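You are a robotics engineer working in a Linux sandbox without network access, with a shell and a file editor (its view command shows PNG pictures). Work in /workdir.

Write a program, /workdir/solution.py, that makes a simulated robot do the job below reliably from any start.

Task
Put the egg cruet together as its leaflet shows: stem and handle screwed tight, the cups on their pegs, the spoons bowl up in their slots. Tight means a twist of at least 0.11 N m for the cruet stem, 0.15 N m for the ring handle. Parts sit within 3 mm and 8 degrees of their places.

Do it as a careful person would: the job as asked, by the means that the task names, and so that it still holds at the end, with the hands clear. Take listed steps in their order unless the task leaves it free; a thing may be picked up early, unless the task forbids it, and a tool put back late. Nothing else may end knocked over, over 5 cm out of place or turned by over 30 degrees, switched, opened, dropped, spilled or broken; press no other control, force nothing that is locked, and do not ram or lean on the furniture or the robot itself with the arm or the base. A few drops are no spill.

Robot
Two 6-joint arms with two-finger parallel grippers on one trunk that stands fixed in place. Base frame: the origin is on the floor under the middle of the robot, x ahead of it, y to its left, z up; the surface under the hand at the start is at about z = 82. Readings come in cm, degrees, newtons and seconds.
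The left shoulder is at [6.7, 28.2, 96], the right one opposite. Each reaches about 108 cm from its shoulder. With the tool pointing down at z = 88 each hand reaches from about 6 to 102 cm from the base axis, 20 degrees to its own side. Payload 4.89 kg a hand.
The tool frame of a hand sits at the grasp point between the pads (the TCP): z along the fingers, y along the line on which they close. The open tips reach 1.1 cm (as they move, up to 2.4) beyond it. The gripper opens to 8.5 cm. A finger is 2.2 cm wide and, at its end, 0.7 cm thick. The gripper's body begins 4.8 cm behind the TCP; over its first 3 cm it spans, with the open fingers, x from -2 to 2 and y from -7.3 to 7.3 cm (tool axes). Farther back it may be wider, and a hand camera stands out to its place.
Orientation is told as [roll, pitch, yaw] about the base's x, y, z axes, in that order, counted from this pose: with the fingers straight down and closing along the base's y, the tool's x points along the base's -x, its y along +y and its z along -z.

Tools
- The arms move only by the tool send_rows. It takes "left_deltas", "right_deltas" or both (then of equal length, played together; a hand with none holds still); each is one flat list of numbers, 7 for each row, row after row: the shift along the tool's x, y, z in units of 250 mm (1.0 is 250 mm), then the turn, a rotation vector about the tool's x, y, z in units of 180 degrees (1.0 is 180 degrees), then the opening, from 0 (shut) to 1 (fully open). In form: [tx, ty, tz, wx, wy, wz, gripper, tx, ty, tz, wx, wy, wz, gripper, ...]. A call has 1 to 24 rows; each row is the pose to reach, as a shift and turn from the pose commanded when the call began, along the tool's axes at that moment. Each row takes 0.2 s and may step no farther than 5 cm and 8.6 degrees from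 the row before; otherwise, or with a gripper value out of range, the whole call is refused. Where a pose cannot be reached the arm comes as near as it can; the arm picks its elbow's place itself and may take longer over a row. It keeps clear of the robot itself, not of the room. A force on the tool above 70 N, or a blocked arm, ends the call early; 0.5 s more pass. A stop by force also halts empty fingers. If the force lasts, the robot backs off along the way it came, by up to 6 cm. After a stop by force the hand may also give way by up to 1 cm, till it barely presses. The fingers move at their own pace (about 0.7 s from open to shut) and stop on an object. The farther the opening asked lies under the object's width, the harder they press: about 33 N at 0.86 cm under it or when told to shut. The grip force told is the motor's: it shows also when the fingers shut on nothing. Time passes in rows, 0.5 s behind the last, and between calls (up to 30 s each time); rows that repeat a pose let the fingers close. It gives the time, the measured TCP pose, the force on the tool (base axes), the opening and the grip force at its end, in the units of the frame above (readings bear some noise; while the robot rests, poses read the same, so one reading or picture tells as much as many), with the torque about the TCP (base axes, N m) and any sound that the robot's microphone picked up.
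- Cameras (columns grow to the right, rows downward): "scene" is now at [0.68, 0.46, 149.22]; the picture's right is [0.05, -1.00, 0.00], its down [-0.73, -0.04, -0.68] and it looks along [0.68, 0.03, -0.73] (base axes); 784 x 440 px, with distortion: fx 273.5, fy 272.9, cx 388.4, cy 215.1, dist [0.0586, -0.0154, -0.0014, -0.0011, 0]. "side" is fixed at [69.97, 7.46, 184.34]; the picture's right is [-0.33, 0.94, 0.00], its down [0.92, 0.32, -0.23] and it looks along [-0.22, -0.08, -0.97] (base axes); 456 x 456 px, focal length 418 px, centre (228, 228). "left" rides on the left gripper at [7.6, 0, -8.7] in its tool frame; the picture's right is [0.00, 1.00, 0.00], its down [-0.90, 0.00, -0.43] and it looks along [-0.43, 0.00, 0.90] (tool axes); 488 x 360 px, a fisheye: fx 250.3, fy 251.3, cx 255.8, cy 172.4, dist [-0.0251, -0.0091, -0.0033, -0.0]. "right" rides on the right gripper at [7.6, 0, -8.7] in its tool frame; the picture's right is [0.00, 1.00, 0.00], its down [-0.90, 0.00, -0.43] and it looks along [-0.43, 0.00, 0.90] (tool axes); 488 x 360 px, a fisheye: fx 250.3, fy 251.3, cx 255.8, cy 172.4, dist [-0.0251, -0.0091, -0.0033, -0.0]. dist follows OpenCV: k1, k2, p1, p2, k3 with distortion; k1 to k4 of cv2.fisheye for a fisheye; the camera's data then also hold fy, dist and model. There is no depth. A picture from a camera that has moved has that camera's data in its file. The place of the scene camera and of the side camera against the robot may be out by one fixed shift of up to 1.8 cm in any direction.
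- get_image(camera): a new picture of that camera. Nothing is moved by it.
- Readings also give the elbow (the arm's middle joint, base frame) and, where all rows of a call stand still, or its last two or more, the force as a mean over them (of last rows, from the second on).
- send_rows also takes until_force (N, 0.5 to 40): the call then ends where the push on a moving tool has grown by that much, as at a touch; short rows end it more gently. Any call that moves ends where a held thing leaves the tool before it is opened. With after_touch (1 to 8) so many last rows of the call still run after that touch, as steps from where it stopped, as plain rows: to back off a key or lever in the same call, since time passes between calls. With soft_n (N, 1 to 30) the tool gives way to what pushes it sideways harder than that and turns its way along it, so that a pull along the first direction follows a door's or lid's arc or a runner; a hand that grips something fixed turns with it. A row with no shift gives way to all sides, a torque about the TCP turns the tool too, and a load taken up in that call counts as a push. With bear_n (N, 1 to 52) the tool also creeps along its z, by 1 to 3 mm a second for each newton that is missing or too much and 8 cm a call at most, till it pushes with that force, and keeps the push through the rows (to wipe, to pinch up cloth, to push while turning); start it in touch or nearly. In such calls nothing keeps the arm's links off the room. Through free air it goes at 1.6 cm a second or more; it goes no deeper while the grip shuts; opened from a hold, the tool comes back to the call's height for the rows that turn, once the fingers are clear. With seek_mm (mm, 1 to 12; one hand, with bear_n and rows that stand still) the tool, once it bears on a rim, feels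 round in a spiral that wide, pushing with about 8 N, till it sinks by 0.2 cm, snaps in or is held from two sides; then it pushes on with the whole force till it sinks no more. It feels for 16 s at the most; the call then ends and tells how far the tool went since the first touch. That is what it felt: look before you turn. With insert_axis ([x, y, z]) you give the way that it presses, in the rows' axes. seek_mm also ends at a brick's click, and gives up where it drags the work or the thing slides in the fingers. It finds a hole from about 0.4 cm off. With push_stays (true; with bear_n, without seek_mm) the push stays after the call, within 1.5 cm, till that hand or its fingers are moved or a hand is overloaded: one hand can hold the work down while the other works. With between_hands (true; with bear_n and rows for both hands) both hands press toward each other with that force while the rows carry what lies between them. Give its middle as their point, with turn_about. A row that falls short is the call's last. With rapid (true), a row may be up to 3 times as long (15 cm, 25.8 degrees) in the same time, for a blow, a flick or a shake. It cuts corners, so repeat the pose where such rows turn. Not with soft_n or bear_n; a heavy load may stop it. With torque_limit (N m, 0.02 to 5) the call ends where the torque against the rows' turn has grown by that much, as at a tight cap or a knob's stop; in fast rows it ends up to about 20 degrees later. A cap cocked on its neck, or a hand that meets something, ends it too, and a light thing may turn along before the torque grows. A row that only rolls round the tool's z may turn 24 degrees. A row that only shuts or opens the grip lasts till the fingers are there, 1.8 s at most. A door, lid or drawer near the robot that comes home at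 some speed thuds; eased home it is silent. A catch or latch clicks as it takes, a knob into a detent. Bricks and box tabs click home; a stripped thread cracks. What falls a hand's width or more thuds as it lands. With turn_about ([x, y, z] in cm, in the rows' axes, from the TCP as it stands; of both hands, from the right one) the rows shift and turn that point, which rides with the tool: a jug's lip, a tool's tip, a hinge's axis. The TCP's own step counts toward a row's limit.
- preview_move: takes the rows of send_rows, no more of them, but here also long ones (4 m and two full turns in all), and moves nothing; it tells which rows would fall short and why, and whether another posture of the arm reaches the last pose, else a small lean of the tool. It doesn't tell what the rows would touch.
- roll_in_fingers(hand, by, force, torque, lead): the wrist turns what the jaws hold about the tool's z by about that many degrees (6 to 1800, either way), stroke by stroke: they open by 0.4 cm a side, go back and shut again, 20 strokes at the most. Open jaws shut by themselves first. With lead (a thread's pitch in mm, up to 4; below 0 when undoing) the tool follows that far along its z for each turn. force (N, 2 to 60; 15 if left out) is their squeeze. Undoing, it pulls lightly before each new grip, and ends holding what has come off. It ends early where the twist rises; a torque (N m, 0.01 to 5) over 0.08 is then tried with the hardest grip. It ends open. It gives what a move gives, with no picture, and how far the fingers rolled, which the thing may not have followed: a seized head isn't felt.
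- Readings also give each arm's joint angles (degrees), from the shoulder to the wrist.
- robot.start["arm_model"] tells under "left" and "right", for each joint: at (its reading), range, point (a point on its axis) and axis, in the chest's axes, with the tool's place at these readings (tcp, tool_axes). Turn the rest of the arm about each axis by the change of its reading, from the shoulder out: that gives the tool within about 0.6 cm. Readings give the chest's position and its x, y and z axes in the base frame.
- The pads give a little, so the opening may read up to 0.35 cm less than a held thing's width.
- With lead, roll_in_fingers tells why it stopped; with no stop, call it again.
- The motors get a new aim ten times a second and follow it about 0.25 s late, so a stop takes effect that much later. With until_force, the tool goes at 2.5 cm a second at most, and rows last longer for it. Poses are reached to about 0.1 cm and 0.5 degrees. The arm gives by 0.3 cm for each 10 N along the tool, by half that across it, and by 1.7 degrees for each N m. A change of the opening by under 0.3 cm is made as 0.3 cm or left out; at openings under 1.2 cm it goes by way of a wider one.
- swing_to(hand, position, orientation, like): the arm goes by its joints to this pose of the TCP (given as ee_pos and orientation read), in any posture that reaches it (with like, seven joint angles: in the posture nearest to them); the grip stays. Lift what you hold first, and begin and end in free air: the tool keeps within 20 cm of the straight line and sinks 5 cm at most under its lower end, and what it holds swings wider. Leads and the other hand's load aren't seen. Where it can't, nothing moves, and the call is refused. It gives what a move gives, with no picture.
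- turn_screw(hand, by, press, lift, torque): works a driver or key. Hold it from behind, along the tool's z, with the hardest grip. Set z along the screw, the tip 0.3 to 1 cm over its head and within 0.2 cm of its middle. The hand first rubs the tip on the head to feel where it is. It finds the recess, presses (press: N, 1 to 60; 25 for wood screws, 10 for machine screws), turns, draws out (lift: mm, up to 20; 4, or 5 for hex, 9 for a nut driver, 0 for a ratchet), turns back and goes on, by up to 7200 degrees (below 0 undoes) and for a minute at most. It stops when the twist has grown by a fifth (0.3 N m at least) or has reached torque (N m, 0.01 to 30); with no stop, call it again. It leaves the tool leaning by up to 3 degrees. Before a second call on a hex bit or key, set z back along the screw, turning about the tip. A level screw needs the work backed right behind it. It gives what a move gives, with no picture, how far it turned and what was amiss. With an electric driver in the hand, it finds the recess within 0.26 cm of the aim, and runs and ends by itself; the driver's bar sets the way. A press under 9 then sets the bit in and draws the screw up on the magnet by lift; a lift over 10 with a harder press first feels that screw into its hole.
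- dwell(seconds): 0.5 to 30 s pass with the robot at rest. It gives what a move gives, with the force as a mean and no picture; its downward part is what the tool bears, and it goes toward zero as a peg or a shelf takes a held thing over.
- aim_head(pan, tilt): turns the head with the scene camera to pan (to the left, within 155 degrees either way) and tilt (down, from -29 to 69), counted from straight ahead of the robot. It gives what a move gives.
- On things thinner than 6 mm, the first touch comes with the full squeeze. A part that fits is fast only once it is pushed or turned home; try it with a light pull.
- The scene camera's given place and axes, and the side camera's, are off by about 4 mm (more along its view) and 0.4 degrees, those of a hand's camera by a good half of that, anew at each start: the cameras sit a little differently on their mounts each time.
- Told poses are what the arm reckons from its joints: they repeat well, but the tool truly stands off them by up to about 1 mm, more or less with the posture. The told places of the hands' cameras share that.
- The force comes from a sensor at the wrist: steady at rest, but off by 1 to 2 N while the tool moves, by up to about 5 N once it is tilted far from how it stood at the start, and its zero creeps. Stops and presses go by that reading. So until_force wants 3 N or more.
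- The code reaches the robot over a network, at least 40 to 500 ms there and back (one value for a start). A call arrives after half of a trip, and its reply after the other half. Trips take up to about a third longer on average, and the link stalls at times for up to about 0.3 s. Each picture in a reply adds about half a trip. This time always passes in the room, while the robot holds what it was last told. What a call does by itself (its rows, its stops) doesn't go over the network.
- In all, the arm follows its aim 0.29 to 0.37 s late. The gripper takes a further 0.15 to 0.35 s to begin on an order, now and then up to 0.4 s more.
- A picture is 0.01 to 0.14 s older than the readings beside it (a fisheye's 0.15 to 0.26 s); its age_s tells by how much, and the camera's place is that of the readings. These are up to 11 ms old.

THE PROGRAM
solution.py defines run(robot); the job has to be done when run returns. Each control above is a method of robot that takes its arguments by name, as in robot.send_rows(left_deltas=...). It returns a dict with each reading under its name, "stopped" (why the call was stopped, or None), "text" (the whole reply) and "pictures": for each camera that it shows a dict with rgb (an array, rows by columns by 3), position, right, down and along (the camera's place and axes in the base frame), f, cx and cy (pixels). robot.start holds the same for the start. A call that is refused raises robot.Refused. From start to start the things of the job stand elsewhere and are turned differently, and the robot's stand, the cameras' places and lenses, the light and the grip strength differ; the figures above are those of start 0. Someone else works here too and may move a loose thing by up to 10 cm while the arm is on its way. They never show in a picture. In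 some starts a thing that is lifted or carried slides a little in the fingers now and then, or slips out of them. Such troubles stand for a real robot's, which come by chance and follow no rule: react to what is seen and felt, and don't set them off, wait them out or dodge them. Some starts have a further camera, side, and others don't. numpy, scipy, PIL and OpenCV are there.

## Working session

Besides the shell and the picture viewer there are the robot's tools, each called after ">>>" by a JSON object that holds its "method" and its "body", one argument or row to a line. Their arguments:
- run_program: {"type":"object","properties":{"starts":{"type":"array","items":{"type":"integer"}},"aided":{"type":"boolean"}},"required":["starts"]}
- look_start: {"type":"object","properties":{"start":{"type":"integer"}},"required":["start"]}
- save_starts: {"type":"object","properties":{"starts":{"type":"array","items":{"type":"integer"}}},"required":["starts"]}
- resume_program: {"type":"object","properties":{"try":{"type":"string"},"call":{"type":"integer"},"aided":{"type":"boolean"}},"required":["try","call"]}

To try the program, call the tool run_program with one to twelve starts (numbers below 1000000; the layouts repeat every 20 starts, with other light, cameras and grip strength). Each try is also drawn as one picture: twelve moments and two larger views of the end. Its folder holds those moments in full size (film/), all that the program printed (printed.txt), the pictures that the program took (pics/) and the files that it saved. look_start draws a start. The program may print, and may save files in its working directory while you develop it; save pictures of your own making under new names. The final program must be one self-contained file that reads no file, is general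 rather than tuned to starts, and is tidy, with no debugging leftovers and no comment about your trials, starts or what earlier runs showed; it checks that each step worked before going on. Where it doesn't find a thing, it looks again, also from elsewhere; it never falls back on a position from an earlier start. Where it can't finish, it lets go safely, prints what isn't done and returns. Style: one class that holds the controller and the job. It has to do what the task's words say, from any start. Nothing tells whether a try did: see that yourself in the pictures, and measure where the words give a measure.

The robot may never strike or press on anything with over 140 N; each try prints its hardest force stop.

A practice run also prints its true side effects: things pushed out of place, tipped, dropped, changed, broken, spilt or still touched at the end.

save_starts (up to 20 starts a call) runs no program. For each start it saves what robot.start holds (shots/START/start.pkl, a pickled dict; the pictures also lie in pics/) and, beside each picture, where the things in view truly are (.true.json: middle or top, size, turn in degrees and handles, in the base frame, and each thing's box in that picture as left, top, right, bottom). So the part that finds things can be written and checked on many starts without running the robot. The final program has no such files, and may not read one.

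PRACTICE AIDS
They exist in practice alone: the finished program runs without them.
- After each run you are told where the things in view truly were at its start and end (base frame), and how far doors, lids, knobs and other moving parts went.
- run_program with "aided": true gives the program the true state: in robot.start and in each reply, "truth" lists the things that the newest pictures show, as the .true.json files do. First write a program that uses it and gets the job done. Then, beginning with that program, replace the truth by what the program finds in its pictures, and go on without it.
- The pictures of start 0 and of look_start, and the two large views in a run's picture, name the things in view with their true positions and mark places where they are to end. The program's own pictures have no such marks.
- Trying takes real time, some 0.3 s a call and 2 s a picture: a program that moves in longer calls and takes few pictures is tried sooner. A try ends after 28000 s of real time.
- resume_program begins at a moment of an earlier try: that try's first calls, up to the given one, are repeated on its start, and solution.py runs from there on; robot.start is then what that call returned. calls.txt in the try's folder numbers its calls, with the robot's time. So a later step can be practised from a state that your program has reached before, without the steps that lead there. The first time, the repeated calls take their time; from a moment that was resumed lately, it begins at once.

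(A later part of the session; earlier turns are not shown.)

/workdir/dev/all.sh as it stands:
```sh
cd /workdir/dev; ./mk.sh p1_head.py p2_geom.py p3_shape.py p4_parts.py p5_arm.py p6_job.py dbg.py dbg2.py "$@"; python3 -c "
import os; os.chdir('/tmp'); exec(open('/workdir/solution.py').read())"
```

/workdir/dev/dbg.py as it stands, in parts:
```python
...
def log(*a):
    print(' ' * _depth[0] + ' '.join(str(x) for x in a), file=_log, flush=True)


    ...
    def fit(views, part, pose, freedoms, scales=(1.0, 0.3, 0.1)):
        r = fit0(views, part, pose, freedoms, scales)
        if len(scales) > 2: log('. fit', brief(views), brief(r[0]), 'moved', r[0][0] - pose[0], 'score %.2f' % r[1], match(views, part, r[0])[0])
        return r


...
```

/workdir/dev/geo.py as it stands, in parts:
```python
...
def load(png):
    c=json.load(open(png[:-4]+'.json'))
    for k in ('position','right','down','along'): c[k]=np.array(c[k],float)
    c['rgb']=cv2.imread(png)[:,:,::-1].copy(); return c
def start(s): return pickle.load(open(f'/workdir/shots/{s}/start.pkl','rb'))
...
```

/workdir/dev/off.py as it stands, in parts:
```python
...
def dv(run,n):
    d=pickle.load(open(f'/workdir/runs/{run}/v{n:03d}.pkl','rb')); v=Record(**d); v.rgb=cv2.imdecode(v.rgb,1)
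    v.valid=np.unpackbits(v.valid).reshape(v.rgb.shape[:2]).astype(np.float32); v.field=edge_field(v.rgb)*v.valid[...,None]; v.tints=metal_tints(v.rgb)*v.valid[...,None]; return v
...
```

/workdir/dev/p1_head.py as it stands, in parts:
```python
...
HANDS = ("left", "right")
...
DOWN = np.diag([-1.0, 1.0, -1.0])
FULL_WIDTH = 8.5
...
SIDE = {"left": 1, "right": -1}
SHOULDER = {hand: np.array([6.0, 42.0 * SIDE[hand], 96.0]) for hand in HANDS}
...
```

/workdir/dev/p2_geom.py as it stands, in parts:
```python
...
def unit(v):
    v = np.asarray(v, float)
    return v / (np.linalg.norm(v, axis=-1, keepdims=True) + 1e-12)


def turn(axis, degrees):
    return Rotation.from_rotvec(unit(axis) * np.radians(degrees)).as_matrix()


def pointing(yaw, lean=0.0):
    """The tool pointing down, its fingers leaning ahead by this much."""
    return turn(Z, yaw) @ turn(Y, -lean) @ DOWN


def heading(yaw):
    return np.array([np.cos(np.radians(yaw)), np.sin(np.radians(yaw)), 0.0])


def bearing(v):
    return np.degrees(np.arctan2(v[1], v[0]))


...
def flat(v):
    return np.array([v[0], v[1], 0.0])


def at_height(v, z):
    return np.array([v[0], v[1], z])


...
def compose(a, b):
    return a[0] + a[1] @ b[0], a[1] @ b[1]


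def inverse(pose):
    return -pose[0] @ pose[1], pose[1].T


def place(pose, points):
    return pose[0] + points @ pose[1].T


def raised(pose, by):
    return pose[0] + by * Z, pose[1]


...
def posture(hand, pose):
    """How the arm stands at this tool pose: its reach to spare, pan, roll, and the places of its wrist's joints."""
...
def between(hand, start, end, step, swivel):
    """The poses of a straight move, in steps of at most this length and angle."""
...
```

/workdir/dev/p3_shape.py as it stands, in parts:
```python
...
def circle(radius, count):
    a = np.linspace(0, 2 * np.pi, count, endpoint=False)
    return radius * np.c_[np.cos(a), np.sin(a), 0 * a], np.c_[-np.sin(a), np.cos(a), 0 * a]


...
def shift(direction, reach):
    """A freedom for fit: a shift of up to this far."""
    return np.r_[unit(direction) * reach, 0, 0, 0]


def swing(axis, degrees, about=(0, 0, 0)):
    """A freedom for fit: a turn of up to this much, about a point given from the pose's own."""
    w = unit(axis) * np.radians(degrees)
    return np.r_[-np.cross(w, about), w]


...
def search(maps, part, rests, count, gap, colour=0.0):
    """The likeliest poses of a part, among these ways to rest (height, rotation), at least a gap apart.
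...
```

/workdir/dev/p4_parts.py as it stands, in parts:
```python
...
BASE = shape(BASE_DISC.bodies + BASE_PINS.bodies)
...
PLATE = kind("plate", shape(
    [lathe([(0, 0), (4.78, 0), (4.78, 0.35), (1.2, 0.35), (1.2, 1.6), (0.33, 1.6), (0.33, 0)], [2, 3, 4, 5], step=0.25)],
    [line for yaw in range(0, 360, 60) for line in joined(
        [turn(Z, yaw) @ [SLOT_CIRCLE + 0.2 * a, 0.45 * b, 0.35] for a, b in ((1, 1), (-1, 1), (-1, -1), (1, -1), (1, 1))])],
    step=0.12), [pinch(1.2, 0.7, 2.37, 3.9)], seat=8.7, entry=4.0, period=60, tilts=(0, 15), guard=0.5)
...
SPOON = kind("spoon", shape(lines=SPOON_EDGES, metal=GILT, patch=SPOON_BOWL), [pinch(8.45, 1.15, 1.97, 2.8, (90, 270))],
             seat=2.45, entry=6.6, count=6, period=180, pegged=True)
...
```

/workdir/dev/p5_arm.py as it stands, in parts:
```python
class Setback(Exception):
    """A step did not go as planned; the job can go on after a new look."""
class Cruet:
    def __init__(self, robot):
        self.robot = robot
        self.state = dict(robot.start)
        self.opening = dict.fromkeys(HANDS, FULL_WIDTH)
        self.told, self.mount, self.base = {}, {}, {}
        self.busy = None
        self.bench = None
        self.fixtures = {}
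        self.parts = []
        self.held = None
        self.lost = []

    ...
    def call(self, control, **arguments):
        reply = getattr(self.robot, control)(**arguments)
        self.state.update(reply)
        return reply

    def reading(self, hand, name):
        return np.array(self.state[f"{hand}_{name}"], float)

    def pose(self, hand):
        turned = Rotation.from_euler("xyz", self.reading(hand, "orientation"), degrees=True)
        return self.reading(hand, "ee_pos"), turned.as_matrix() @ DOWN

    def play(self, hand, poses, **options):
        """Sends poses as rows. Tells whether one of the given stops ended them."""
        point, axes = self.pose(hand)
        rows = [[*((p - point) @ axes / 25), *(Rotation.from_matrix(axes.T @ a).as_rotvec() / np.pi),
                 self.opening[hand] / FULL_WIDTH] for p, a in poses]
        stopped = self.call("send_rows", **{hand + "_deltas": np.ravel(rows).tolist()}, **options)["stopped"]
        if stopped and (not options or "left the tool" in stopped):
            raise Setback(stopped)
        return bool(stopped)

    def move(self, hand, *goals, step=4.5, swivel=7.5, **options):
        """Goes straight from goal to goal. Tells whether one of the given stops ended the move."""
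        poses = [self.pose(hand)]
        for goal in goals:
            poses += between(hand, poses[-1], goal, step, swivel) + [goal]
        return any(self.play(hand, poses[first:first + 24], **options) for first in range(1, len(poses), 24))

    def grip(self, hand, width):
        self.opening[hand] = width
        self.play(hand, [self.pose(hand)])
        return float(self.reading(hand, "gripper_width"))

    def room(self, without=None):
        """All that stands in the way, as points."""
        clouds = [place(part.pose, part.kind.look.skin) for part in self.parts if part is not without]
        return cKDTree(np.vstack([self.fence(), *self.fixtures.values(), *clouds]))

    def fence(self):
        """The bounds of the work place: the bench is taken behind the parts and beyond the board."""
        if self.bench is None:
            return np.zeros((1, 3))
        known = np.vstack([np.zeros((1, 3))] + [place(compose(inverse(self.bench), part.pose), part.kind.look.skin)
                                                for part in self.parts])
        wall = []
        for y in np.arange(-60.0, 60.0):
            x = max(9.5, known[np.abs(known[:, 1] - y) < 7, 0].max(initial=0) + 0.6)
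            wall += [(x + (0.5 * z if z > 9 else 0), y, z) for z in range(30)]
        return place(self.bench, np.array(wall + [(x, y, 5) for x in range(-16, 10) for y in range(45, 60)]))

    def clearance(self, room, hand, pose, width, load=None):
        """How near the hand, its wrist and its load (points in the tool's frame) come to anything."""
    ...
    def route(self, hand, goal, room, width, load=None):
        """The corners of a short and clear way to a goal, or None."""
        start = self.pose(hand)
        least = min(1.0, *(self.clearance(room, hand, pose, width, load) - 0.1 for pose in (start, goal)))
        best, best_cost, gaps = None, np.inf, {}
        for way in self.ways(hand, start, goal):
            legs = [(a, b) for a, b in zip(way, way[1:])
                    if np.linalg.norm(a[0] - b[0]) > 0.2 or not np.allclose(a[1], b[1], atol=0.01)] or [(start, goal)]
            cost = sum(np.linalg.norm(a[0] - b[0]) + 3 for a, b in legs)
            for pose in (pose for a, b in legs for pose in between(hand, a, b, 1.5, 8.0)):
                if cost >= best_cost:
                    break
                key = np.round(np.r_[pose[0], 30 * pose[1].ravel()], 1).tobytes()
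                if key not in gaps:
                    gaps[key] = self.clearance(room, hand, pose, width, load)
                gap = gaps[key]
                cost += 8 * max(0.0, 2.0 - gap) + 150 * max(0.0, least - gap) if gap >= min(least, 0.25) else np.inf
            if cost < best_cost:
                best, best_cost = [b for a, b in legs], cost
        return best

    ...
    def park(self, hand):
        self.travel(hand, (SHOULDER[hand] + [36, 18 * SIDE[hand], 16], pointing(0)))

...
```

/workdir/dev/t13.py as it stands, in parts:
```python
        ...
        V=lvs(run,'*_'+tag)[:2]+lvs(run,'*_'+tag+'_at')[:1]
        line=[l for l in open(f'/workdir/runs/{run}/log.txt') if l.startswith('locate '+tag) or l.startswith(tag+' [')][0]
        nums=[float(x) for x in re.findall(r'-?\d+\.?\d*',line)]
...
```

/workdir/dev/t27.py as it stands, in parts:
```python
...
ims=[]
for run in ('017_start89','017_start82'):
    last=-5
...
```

View /workdir/v/a.png

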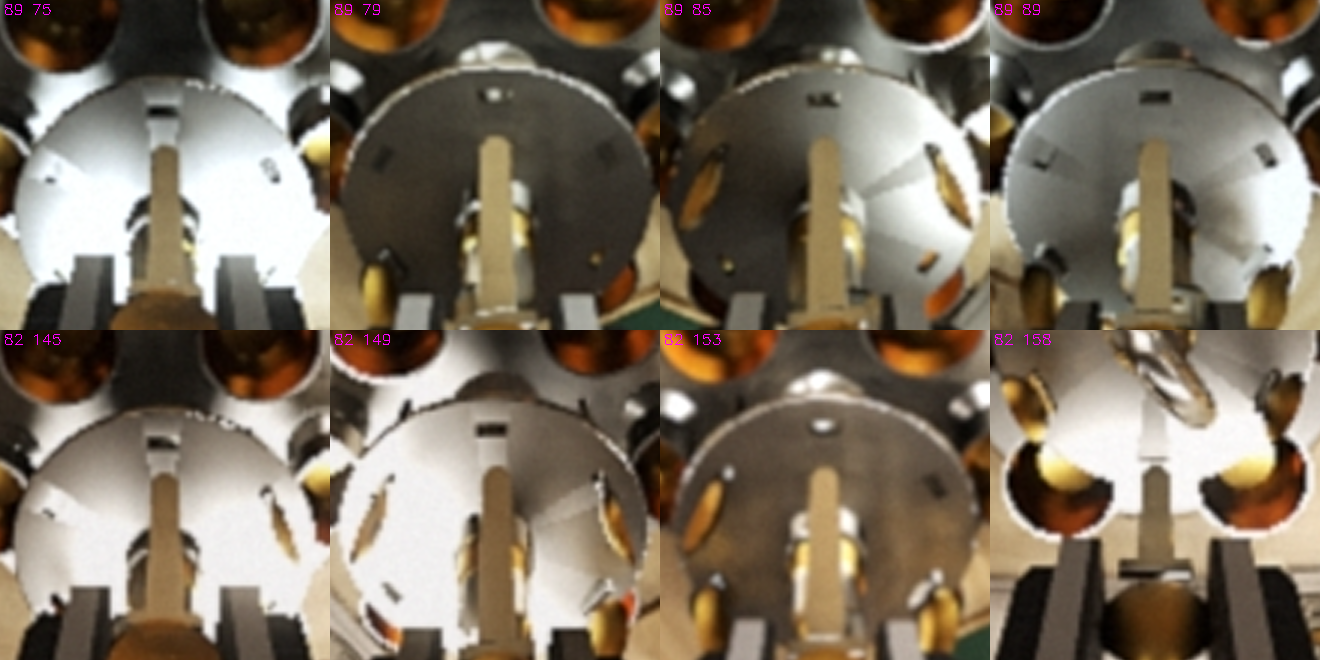

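```bash
cd /workdir/dev; cat > t28.py <<'EOF'
from off import *
import re
def pose_of(l):
    a=re.findall(r'\[(-?[\d.]+, -?[\d.]+, -?[\d.]+)\]',re.sub(r"\{.*\}","",l)); p,o=(np.array(eval(x)) for x in a[:2])
    return p,Rotation.from_euler('xyz',o,degrees=True).as_matrix()@DOWN
for run in ('017_start89','017_start82'):
    Ls=open(f'/workdir/runs/{run}/log.txt').read().split('\n'); tgt=None
    for i,l in enumerate(Ls):
        if '> lower' in l:
            tgt=None
            if 'spoon@' in l:
                m=re.findall(r'<\[([^\]]*)\] z\[[^\]]*\] x\[([^\]]*)\]>',l)[-1]; p,x=(np.array(s.split(),float) for s in m)
                if p[2]>85: tgt=p,turn(Z,bearing(x)); print()
        if tgt and '. view' in l and 'hold0' in ' '.join(Ls[i:i+8]):
            n=int(l.split()[2]); hand=l.split()[3]; v=dv(run,n); name,pinch,hold=pickle.load(open(f'/workdir/runs/{run}/h{n:03d}.pkl','rb'))
            rows=[x for x in Ls[i:i+14] if '. t=' in x]; hover,end=pose_of(rows[0]),pose_of(rows[1]); ok=end[0][2]<99
            out=tgt[1][:,1]; P=(at_height(tgt[0]-3.8*out,92.1),turn(Z,bearing(out)))
            P,sc=fit([v],PLATE.look,P,[shift(X,.25),shift(Y,.25),swing(Z,1)])
            slot=place(P,np.array([3.8,0,.35]))
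            S=compose(v.tool,inverse(hold)); S2,s2=fit([v],SPOON.look,S,[shift(Z,.35),swing(v.tool[1][:,1],2,S[1][:,2]*8.45)])
            S3,s3=fit([v],SPOON.look,S,[shift(Z,.35)])
            r=[]
            for s in (S,S3,S2):
                tip=place(inverse(v.tool),s[0]); r.append([(place(q,tip)-slot)@out for q in (hover,end)]+[(place(end,tip)-slot)[2]])
            r=np.array(r)
            print(hand[0],n,'OK ' if ok else '-- ','slot-model r %.2f t %.2f (%.2f)'%((slot-tgt[0])@out,(slot-tgt[0])@tgt[1][:,0],sc),'hover r',r[[0,2],0],'' if ok else 'end r %s z %s'%(r[[0,2],1],r[:,2]),'s %.2f'%s2)
EOF
python3 t28.py
```

```text
r 75 OK  slot-model r 0.00 t 0.03 (0.55) hover r [-0.   -0.01]  s 0.59

l 79 --  slot-model r 0.03 t -0.07 (0.47) hover r [-0.14 -0.05] end r [-0.05  0.04] z [-0.03  0.04  0.04] s 0.63
l 80 --  slot-model r 0.05 t 0.01 (0.52) hover r [-0.15 -0.11] end r [-0.07 -0.03] z [0.06 0.13 0.14] s 0.62
l 81 OK  slot-model r 0.05 t 0.07 (0.57) hover r [0.11 0.11]  s 0.57

l 85 --  slot-model r -0.02 t -0.02 (0.44) hover r [0.06 0.14] end r [-0.1  -0.02] z [-0.03  0.06  0.05] s 0.68
l 86 OK  slot-model r -0.02 t -0.11 (0.51) hover r [-0.02 -0.  ]  s 0.51

r 89 --  slot-model r 0.02 t -0.07 (0.57) hover r [0.17 0.1 ] end r [ 0.02 -0.05] z [-0.07  0.06  0.05] s 0.78
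r 90 --  slot-model r 0.01 t -0.10 (0.56) hover r [0.12 0.06] end r [-0.07 -0.12] z [0.05 0.06 0.06] s 0.73
r 91 --  slot-model r 0.04 t -0.13 (0.54) hover r [0.28 0.16] end r [0.2  0.09] z [0.05 0.05 0.06] s 0.75
r 92 --  slot-model r 0.07 t -0.10 (0.55) hover r [-0.39 -0.22] end r [-0.29 -0.12] z [0.07 0.06 0.05] s 0.70
r 93 --  slot-model r 0.03 t -0.11 (0.53) hover r [0.29 0.25] end r [0.31 0.28] z [0.05 0.05 0.05] s 0.72
r 94 --  slot-model r 0.06 t -0.10 (0.56) hover r [-0.38 -0.41] end r [-0.36 -0.38] z [0.06 0.06 0.06] s 0.66

l 98 --  slot-model r -0.00 t -0.00 (0.47) hover r [ 0.02 -0.  ] end r [ 0.   -0.02] z [-0.08  0.01  0.01] s 0.58
l 99 --  slot-model r 0.03 t -0.05 (0.47) hover r [-0.02 -0.03] end r [-0.04 -0.05] z [ 0.    0.   -0.01] s 0.58
l 100 OK  slot-model r 0.02 t -0.07 (0.45) hover r [0.21 0.2 ]  s 0.60

l 104 --  slot-model r 0.03 t -0.01 (0.41) hover r [-0.02  0.04] end r [-0.11 -0.05] z [-0.13  0.06  0.06] s 0.69
l 105 --  slot-model r 0.04 t -0.01 (0.44) hover r [-0.07 -0.05] end r [-0.07 -0.05] z [0.05 0.04 0.03] s 0.65
l 106 --  slot-model r 0.08 t 0.00 (0.44) hover r [0.06 0.12] end r [-0.03  0.03] z [0.06 0.06 0.05] s 0.70
l 107 --  slot-model r 0.04 t -0.02 (0.40) hover r [-0.18 -0.23] end r [-0.07 -0.13] z [ 0.04 -0.05 -0.07] s 0.54
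l 108 OK  slot-model r 0.06 t 0.07 (0.43) hover r [0.2  0.23]  s 0.60

r 126 --  slot-model r -0.06 t -0.02 (0.43) hover r [-0.28  0.08] end r [-0.32  0.04] z [0.05 0.11 0.1 ] s 0.67
r 127 --  slot-model r 0.02 t -0.01 (0.45) hover r [ 0.01 -0.02] end r [-0.05 -0.08] z [0.1  0.07 0.1 ] s 0.59
r 128 --  slot-model r 0.03 t -0.04 (0.45) hover r [0.09 0.22] end r [0.05 0.17] z [0.07 0.07 0.07] s 0.61
r 129 --  slot-model r -0.04 t -0.03 (0.48) hover r [-0.3  -0.16] end r [-0.21 -0.07] z [0.07 0.09 0.09] s 0.62
r 130 --  slot-model r 0.02 t -0.01 (0.46) hover r [0.29 0.26] end r [0.33 0.29] z [0.06 0.06 0.06] s 0.64
r 131 --  slot-model r 0.05 t -0.05 (0.41) hover r [-0.29 -0.32] end r [-0.4  -0.43] z [0.07 0.05 0.06] s 0.68

r 141 --  slot-model r 0.05 t -0.11 (0.53) hover r [ 0.18 -0.02] end r [ 0.18 -0.02] z [0.14 0.18 0.2 ] s 0.64
r 142 --  slot-model r 0.06 t -0.12 (0.49) hover r [-0.15 -0.07] end r [-0.14 -0.07] z [0.2  0.2  0.19] s 0.65
r 143 OK  slot-model r 0.04 t -0.04 (0.49) hover r [0.1  0.16]  s 0.61

l 147 OK  slot-model r 0.02 t 0.00 (0.50) hover r [ 0.01 -0.01]  s 0.65

l 151 OK  slot-model r 0.05 t 0.13 (0.49) hover r [ 0.14 -0.02]  s 0.62

l 155 --  slot-model r -0.02 t -0.00 (0.46) hover r [-0.18  0.14] end r [-0.37 -0.05] z [-0.01  0.06  0.02] s 0.53
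l 156 --  slot-model r -0.01 t -0.04 (0.46) hover r [ 0.05 -0.03] end r [0.12 0.04] z [0.02 0.04 0.04] s 0.44
l 157 OK  slot-model r -0.04 t -0.03 (0.47) hover r [0.28 0.23]  s 0.35

l 161 OK  slot-model r 0.02 t -0.02 (0.42) hover r [ 0.25 -0.04]  s 0.39

l 135 OK  slot-model r -0.05 t -0.02 (0.49) hover r [0.15 0.11]  s 0.47

r 139 --  slot-model r 0.04 t -0.04 (0.54) hover r [-0.06 -0.16] end r [ 0.02 -0.08] z [-0.09  0.04  0.03] s 0.54
r 140 --  slot-model r 0.03 t -0.05 (0.59) hover r [-0.12 -0.04] end r [-0.11 -0.02] z [0.04 0.04 0.04] s 0.56
r 141 OK  slot-model r 0.05 t -0.06 (0.63) hover r [0.09 0.11]  s 0.52

r 145 OK  slot-model r 0.02 t 0.05 (0.52) hover r [0.03 0.02]  s 0.63

r 149 OK  slot-model r 0.00 t -0.01 (0.49) hover r [0.04 0.04]  s 0.68

l 153 --  slot-model r 0.03 t 0.17 (0.51) hover r [0.11 0.17] end r [-0.13 -0.07] z [-0.21 -0.09 -0.09] s 0.53
l 154 OK  slot-model r 0.08 t 0.15 (0.52) hover r [-0.1  -0.13]  s 0.52

r 158 OK  slot-model r -0.06 t 0.07 (0.38) hover r [0.32 0.04]  s 0.75
```

```bash
cd /workdir/dev
python3 - <<'EOF'
s=open('p5_arm.py').read()
a=s.index('    def play(self'); b=s.index('    def room(self')
s=s[:a]+'''    def play(self, hand, poses, **options):
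        """Sends poses as rows and keeps track of the pose commanded. Tells whether one of the given stops ended them."""
        point, axes = self.aim[hand]
        rows = [[*((p - point) @ axes / 25), *(Rotation.from_matrix(axes.T @ a).as_rotvec() / np.pi),
                 self.opening[hand] / FULL_WIDTH] for p, a in poses]
        stopped = self.call("send_rows", **{hand + "_deltas": np.ravel(rows).tolist()}, **options)["stopped"]
        aim, reached = poses[-1], self.pose(hand)
        if "bear_n" in options or "on the row's line" in (stopped or ""):
            way = axes[:, 2] if "bear_n" in options else unit(aim[0] - [(point,), *poses][-2][0])
            aim = aim[0] + way * ((reached[0] - aim[0]) @ way), aim[1]
        astray = np.linalg.norm(reached[0] - aim[0]) > 0.8 or not np.allclose(reached[1], aim[1], atol=0.06)
        self.aim[hand] = reached if astray or (stopped and "on the row's line" not in stopped) else aim
        if stopped and (not options or "left the tool" in stopped):
            raise Setback(stopped)
        return bool(stopped)

    def move(self, hand, *goals, step=4.5, swivel=7.5, **options):
        """Goes straight from goal to goal. Tells whether one of the given stops ended the move."""
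        poses = [self.aim[hand]]
        for goal in goals:
            poses += between(hand, poses[-1], goal, step, swivel) + [goal] * (not options)
        return any(self.play(hand, poses[first:first + 24], **options) for first in range(1, len(poses), 24))

    def steer(self, hand, goal, tip, within):
        """Brings a point that rides with the tool right over its place. The joints stick, so each correction is a hop."""
        point, axes = goal
        hop = 0.8 * Z + 0.4 * heading(posture(hand, goal).pan + 90)
        for _ in range(4):
            self.play(hand, [(point + hop, axes)] * 2 + [(point + 0.4 * Z, axes)] + [(point, axes)] * 2)
            error = flat(place(goal, tip) - place(self.pose(hand), tip))
            if np.linalg.norm(error) < within:
                return
            point = point + error

    def grip(self, hand, width):
        self.opening[hand] = width
        self.play(hand, [self.aim[hand]])
        return float(self.reading(hand, "gripper_width"))

'''+s[b:]
s=s.replace('''        self.told, self.mount''','''        self.aim = {hand: self.pose(hand) for hand in HANDS}
        self.told, self.mount''')
s=s.replace('''        start = self.pose(hand)
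        least''','''        start = self.aim[hand]
        least''')
open('p5_arm.py','w').write(s)
EOF
cat > e11.py <<'EOF'


def run(robot):
    c = Cruet(robot); rng = np.random.default_rng(int(abs(robot.start['right_ee_pos'][0]) * 100)); out = []
    c.busy = 'left'; c.park('left'); c.busy = 'right'; c.park('right')
    for hand in HANDS:
        n = 0
        while n < 90:
            P = np.array([rng.uniform(28, 52), rng.uniform(-45, 45), rng.uniform(84, 100)]), pointing(rng.uniform(-180, 180), rng.uniform(-65, 65))
            a = posture(hand, P)
            if abs(a.roll) > 160 or a.spare < 2 or a.joints[:, 0].min() > 32 or a.joints[:, 2].min() < 90: continue
            n += 1; point, axes = c.aim[hand]
            poses = between(hand, c.aim[hand], P, 30, 60)
            rows = [[*((p - point) @ axes / 25), *(Rotation.from_matrix(axes.T @ A).as_rotvec() / np.pi), 1] for p, A in poses]
            try: r = robot.preview_move(**{hand + '_deltas': np.ravel(rows).tolist()})
            except robot.Refused as e: r = {'text': 'REFUSED ' + str(e)}
            out.append((hand, P, len(rows), {k: v for k, v in r.items() if k != 'pictures'}))
    pickle.dump(out, open('prev.pkl', 'wb'))
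    res = []
    for hand in HANDS:
        for i in range(7):
            goal = np.array([rng.uniform(55, 78), rng.uniform(-15, 10), 108]), pointing(rng.uniform(-120, 120), rng.choice([0, 10]))
            tip = np.array([0, 0, 9.7]); c.move(hand, raised(goal, 2)); e = lambda: (place(c.pose(hand), tip) - place(goal, tip))[:2]
            a = e(); t = c.state['t']; c.steer(hand, goal, tip, 0.04); b = e(); t = c.state['t'] - t
            c.move(hand, raised(c.aim[hand], -0.35), step=0.16, until_force=4); d = e()
            c.move(hand, raised(c.aim[hand], -3), step=0.5, until_force=4)
            res.append('%s arrive %s steered %s (%.1fs) down %s further %s' % (hand, a, b, t, d, e()))
        c.move(hand, (SHOULDER[hand] + [36, 18 * SIDE[hand], 16], pointing(0)))
    open('res.txt', 'w').write('\n'.join(res))
EOF
bash all.sh e11.py
```

```text
(no output)
```

>>> {"method": "run_program", "body": {
  "starts": [96,97],
  "aided": true
}}

```text
start 96: the program ran to its end; ended at 198 s after 267 calls; force stops 0; side effects: none; picture: runs/018_start96/film.png
truly, at the start (base frame, cm): plated egg cup middle [53.2, -61.6, 84.6], turned 113.0 degrees; plated egg cup middle [62.5, -47.8, 85.6], turned -93.0 degrees; plated egg cup middle [62.0, -55.4, 85.6], turned -93.0 degrees; plated egg cup middle [64.2, -40.2, 85.6], turned -147.0 degrees; plated egg cup middle [56.5, -47.4, 85.6], turned -93.0 degrees; plated egg cup middle [56.1, -55.0, 85.6], turned -93.0 degrees; slotted spoon plate middle [53.6, -4.3, 83.7], turned -96.0 degrees; gilt collar middle [60.0, 12.2, 83.6], turned -117.0 degrees; egg spoon middle [64.2, 13.0, 88.6], turned -96.0 degrees; egg spoon middle [63.8, 9.0, 88.6], turned -96.0 degrees; egg spoon middle [63.4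, 5.0, 88.6], turned -96.0 degrees; egg spoon middle [63.0, 1.0, 88.6], turned -96.0 degrees; egg spoon middle [62.6, -3.0, 88.6], turned -96.0 degrees; egg spoon middle [62.2, -6.9, 88.6], turned -96.0 degrees; cruet stem middle [54.8, 14.9, 88.6], turned -96.0 degrees; ring handle middle [55.7, 3.7, 83.6], turned 29.0 degrees
truly, at the end (base frame, cm): plated egg cup middle [53.2, -61.6, 84.6], turned 113.0 degrees; plated egg cup middle [62.5, -47.8, 85.6], turned -93.0 degrees; plated egg cup middle [62.0, -55.4, 85.6], turned -93.0 degrees; plated egg cup middle [64.2, -40.2, 85.6], turned -147.0 degrees; plated egg cup middle [56.5, -47.4, 85.6], turned -93.0 degrees; plated egg cup middle [56.1, -55.0, 85.6], turned -93.0 degrees; slotted spoon plate middle [53.6, -4.3, 83.7], turned -96.0 degrees; gilt collar middle [60.0, 12.2, 83.6], turned -117.0 degrees; egg spoon middle [64.2, 13.0, 88.6], turned -96.0 degrees; egg spoon middle [63.8, 9.0, 88.6], turned -96.0 degrees; egg spoon middle [63.4, 5.0, 88.6], turned -96.0 degrees; egg spoon middle [63.0, 1.0, 88.6], turned -96.0 degrees; egg spoon middle [62.6, -3.0, 88.6], turned -96.0 degrees; egg spoon middle [62.2, -6.9, 88.6], turned -96.0 degrees; cruet stem middle [54.8, 14.9, 88.6], turned -96.0 degrees; ring handle middle [55.7, 3.7, 83.6], turned 29.0 degrees

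start 97: the program crashed; ended at 43 s after 196 calls; force stops 0; side effects: none; picture: runs/018_start97/film.png
truly, at the start (base frame, cm): plated egg cup middle [75.4, -22.0, 85.6], turned -84.0 degrees; plated egg cup middle [76.2, -29.6, 85.6], turned -84.0 degrees; plated egg cup middle [72.3, -44.4, 84.6], turned -104.0 degrees; plated egg cup middle [69.4, -22.7, 85.6], turned -84.0 degrees; plated egg cup middle [68.4, -30.6, 85.6], turned -167.0 degrees; plated egg cup middle [71.0, -37.8, 85.6], turned -84.0 degrees; slotted spoon plate middle [59.6, 11.7, 83.7], turned -83.0 degrees; gilt collar middle [60.3, 26.8, 83.6], turned -61.0 degrees; egg spoon middle [66.0, 30.9, 88.6], turned -83.0 degrees; egg spoon middle [66.6, 26.9, 88.6], turned -83.0 degrees; egg spoon middle [67.1, 22.9, 88.6], turned -83.0 degrees; egg spoon middle [67.6, 19.0, 88.6], turned -83.0 degrees; egg spoon middle [68.1, 15.0, 88.6], turned -83.0 degrees; egg spoon middle [68.6, 11.0, 88.6], turned -83.0 degrees; cruet stem middle [56.5, 30.6, 88.6], turned -83.0 degrees; ring handle middle [57.8, 20.2, 85.8], turned -83.0 degrees
truly, at the end (base frame, cm): plated egg cup middle [75.4, -22.0, 85.6], turned -84.0 degrees; plated egg cup middle [76.2, -29.6, 85.6], turned -84.0 degrees; plated egg cup middle [72.3, -44.4, 84.6], turned -104.0 degrees; plated egg cup middle [69.4, -22.7, 85.6], turned -84.0 degrees; plated egg cup middle [68.4, -30.6, 85.6], turned -167.0 degrees; plated egg cup middle [71.0, -37.8, 85.6], turned -84.0 degrees; slotted spoon plate middle [59.6, 11.7, 83.7], turned -83.0 degrees; gilt collar middle [60.3, 26.8, 83.6], turned -61.0 degrees; egg spoon middle [66.0, 30.9, 88.6], turned -83.0 degrees; egg spoon middle [66.6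, 26.9, 88.6], turned -83.0 degrees; egg spoon middle [67.1, 22.9, 88.6], turned -83.0 degrees; egg spoon middle [67.6, 19.0, 88.6], turned -83.0 degrees; egg spoon middle [68.1, 15.0, 88.6], turned -83.0 degrees; egg spoon middle [68.6, 11.0, 88.6], turned -83.0 degrees; cruet stem middle [56.5, 30.6, 88.6], turned -83.0 degrees; ring handle middle [57.8, 20.2, 85.8], turned -83.0 degrees
Traceback (most recent call last):
  File "solution.py", line 1486, in run
    a = e(); t = c.state['t']; c.steer(hand, goal, tip, 0.04); b = e(); t = c.state['t'] - t
                               ~~~~~~~^^^^^^^^^^^^^^^^^^^^^^^
  File "solution.py", line 1366, in g
    r = f(self, *a, **k)
  File "solution.py", line 787, in steer
    self.play(hand, [(point + hop, axes)] * 2 + [(point + 0.4 * Z, axes)] + [(point, axes)] * 2)
    ~~~~~~~~~^^^^^^^^^^^^^^^^^^^^^^^^^^^^^^^^^^^^^^^^^^^^^^^^^^^^^^^^^^^^^^^^^^^^^^^^^^^^^^^^^^^
  File "solution.py", line 764, in play
    stopped = self.call("send_rows", **{hand + "_deltas": np.ravel(rows).tolist()}, **options)["stopped"]
              ~~~~~~~~~^^^^^^^^^^^^^^^^^^^^^^^^^^^^^^^^^^^^^^^^^^^^^^^^^^^^^^^^^^^^^^^^^^^^^^^
  File "solution.py", line 1381, in call2
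    r = call(self, control, **a)
  File "solution.py", line 748, in call
    reply = getattr(self.robot, control)(**arguments)
Refused: row 1 steps farther than a row can; nothing moved
```

```bash
cd /workdir/dev; cat ../runs/018_start96/res.txt; echo; cat ../runs/018_start97/res.txt; echo; cat > t29.py <<'EOF'
from off import *
import re,collections
D=sum([pickle.load(open(f,'rb')) for f in glob.glob('/workdir/runs/018_*/prev.pkl')],[])
C=collections.Counter(re.sub(r'-?[\d.]+|left|right','',d[3]['text'])[:110] for d in D)
for k,v in C.most_common(6): print(v,repr(k))
print(D[0][3].keys())
im=np.full((500,1000,3),255,np.uint8)
for h,P,n,r in D:
    bad='row %d'%n in r['text']; J=posture(h,P).joints; j=J[1] if J[1,0]<J[0,0] else J[0]
    q=lambda j:(int(400-5*j[1]*-SIDE[h]),int(400-10*j[0]))
    cv2.circle(im,q(J[1]),4,(0,0,255) if bad else (0,150,0),-1); cv2.line(im,q(J[0]),q(J[1]),(150,150,255) if bad else (170,220,170))
for x in (0,10,20,30): cv2.putText(im,str(x),(0,400-10*x),0,.5,(0,0,0))
for y in (-40,-20,0,20,42,60): cv2.putText(im,str(y),(400+5*y,490),0,.5,(0,0,0))
cv2.imwrite('/workdir/v/a.png',im)
EOF
python3 t29.py
```

```text
left arrive [-0.08  0.01] steered [-0.    0.02] (5.2s) down [-0.03  0.07] further [0.01 0.03]
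left arrive [0.03 0.06] steered [0.01 0.04] (7.0s) down [-0.    0.05] further [-0.    0.04]
left arrive [-0.03  0.04] steered [ 0.01 -0.02] (5.2s) down [ 0.05 -0.03] further [0. 0.]
left arrive [0.   0.06] steered [0.01 0.  ] (3.5s) down [0.03 0.03] further [0.03 0.03]
left arrive [-0.09  0.01] steered [-0.08  0.02] (7.0s) down [-0.05  0.02] further [-0.07  0.03]
left arrive [-0.02  0.06] steered [0.03 0.01] (3.5s) down [0.02 0.02] further [0.02 0.03]
left arrive [-0.04  0.03] steered [-0.04  0.03] (7.0s) down [-0.01  0.03] further [-0.04  0.01]
right arrive [0.03 0.07] steered [-0.01  0.  ] (5.3s) down [-0.01  0.  ] further [0. 0.]
right arrive [-0.01  0.02] steered [-0.02  0.03] (7.0s) down [-0.06  0.02] further [-0.04  0.02]
right arrive [0.04 0.05] steered [ 0.03 -0.01] (1.8s) down [ 0.02 -0.02] further [ 0.02 -0.  ]
right arrive [0.08 0.08] steered [0.   0.03] (5.2s) down [-0.03  0.01] further [-0.04  0.03]
right arrive [ 0.02 -0.  ] steered [0.07 0.02] (7.0s) down [0.07 0.05] further [-0.02  0.06]
right arrive [-0.01  0.05] steered [0.02 0.03] (1.8s) down [0.02 0.03] further [0.02 0.03]
right arrive [-0.03  0.05] steered [0.03 0.01] (1.7s) down [0.02 0.02] further [0.01 0.01]

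301 'every row is in reach'
22 ' hand would fall short: row  (row : the arm would meet the other arm; short by  cm and  degrees; no clear post'
15 " hand would fall short: row  (row : the arm would meet the robot's body; short by  cm and  degrees; no clear p"
12 ' hand would fall short: row  (row : joint  at its end ( is at the shoulder); short by  cm and  degrees; anothe'
6 " hand would fall short: row  (row : the arm would meet the robot's body; short by  cm and  degrees; another po"
2 " hand would fall short: row ,  (row : the arm would meet the robot's body; short by  cm and  degrees; no clear"
dict_keys(['stopped', 'text', 'every row is in reach', 'truth'])cat: ../runs/018_start97/res.txt: No such file or directory
```

View /workdir/v/a.png

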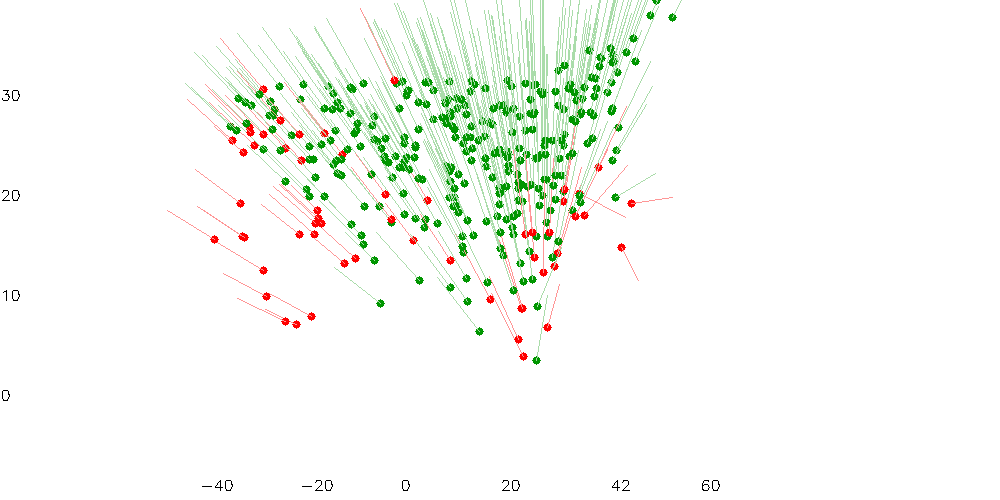

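```bash
cd /workdir/dev; cat > t29.py <<'EOF'
from off import *
import re,collections
D=sum([pickle.load(open(f,'rb')) for f in glob.glob('/workdir/runs/018_*/prev.pkl')],[])
R=[]
for h,P,n,r in D:
    a=posture(h,P); J=a.joints*[1,SIDE[h],1]; t=r['text']
    why='ok' if 'every' in t else 'arm' if 'other arm' in t else 'body' if 'body' in t else 'j'+re.search(r'joint (\d)',t)[1] if 'joint' in t else '?'
    R.append((why,J[1],81.7-a.spare,a.pan*SIDE[h],a.roll,P[1][:,2]*[1,SIDE[h],1],J[0]))
for r in sorted(R,key=lambda r:(r[0],r[2])):
    if r[0] not in('ok','arm'): print(r[0],r[1].round(),'d %.0f pan %.0f'%r[2:4],r[5].round(1))
ok=np.array([r[0]=='ok' for r in R])
for name,f in (('x20',lambda r:r[1][0]>21+.5*max(0,-r[1][1]-8)),('d36 pan',lambda r:r[2]>36 and r[3]>-50 and r[1][0]>17),('d33 pan',lambda r:r[2]>33 and r[3]>-48)):
    p=np.array([f(r) for r in R]); print(name,'pass ok',(p&ok).sum(),'of',ok.sum(),'pass bad',[r[0] for r,q in zip(R,p) if q and r[0]!='ok'])
print(sorted(round(r[3]) for r in R if r[0]=='arm'))
a=posture('right',(np.array([36.5,-23.5,87]),pointing(30,37))); print(a)
EOF
python3 t29.py
```

```text
body [ 9. 28. 96.] d 6 pan 38 [ 0.8 -0.2 -0.6]
body [ 4. 27. 98.] d 7 pan 20 [ 0.8 -0.1 -0.6]
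body [  7.  30. 102.] d 8 pan 29 [ 0.8  0.4 -0.5]
body [ 13.  31. 105.] d 9 pan 33 [ 0.5 -0.3 -0.8]
body [ 15.  32. 105.] d 10 pan 30 [ 0.3 -0.3 -0.9]
body [ 17.  30. 101.] d 11 pan 7 [ 0.6 -0.6 -0.5]
body [ 20.  33. 100.] d 11 pan 20 [ 0.7 -0.1 -0.7]
body [ 18.  37. 107.] d 11 pan 60 [ 0.7 -0.3 -0.7]
body [ 9. 25. 95.] d 12 pan -31 [ 0.6  0.5 -0.6]
body [ 18.  35. 107.] d 12 pan 43 [ 0.5 -0.1 -0.9]
body [ 13.  29. 106.] d 12 pan 1 [ 0.4 -0.3 -0.9]
body [ 14.  27. 102.] d 12 pan -10 [ 0.7  0.3 -0.7]
body [17. 26. 99.] d 14 pan -10 [ 0.6  0.3 -0.7]
body [ 21.  33. 104.] d 14 pan 19 [ 0.4 -0.5 -0.7]
body [  6.  24. 103.] d 14 pan -43 [ 0.7  0.2 -0.6]
body [ 23.  40. 106.] d 15 pan 43 [ 0.2 -0.8 -0.6]
body [17. 25. 98.] d 15 pan -16 [ 0.5  0.6 -0.6]
body [  4.  25. 106.] d 15 pan -45 [ 0.7  0.3 -0.6]
body [ 15.  44. 115.] d 20 pan 134 [ 0.8 -0.4 -0.5]
body [ 10.  18. 105.] d 22 pan -47 [ 0.7  0.5 -0.5]
body [ 20.  46. 118.] d 23 pan 86 [ 0.5 -0.5 -0.7]
body [ 21.  36. 124.] d 30 pan 104 [ 0.4 -0.2 -0.9]
body [ 18. -17. 102.] d 59 pan -66 [ 0.9  0.2 -0.5]
j6 [  9.  24. 112.] d 20 pan -32 [ 0.6 -0.  -0.8]
j6 [ 14.  10. 107.] d 32 pan -52 [ 0.8 -0.1 -0.6]
j6 [ 16.   3. 101.] d 39 pan -56 [ 0.9 -0.  -0.5]
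j6 [ 20.   5. 113.] d 41 pan -49 [ 0.5 -0.1 -0.8]
j6 [ 21.  -3. 104.] d 46 pan -56 [ 0.7 -0.3 -0.7]
j6 [ 18.  -2. 114.] d 47 pan -57 [ 0.3 -0.2 -0.9]
j6 [ 14.  -9. 101.] d 50 pan -66 [ 0.7 -0.1 -0.7]
j6 [ 32.  -1. 124.] d 56 pan -44 [-0.2  0.  -1. ]
j6 [ 25. -11. 118.] d 59 pan -57 [ 0. -0. -1.]
j6 [ 27. -15. 105.] d 60 pan -57 [ 0.4 -0.1 -0.9]
j6 [ 16. -32. 108.] d 74 pan -72 [ 0.7 -0.1 -0.8]
j6 [ 31. -27. 114.] d 75 pan -60 [ 0.2 -0.  -1. ]
j6 [ 27. -30. 108.] d 75 pan -63 [ 0.3 -0.1 -1. ]
x20 pass ok 211 of 301 pass bad ['j6', 'body', 'body', 'j6', 'j6', 'j6']
d36 pan pass ok 60 of 301 pass bad ['j6', 'j6']
d33 pan pass ok 84 of 301 pass bad ['j6']
[-76, -76, -75, -75, -73, -73, -72, -69, -68, -67, -67, -65, -65, -65, -65, -65, -64, -64, -63, -62, -62, -60, -60]
namespace(spare=np.float64(72.38365735718287), pan=np.float64(-7.30017904741964), joints=array([[ 23.89, -30.78, 106.33],
       [ 15.38, -29.69, 101.19],
       [ 13.68, -42.98, 101.19]]), roll=np.float64(31.316379881507906))
```

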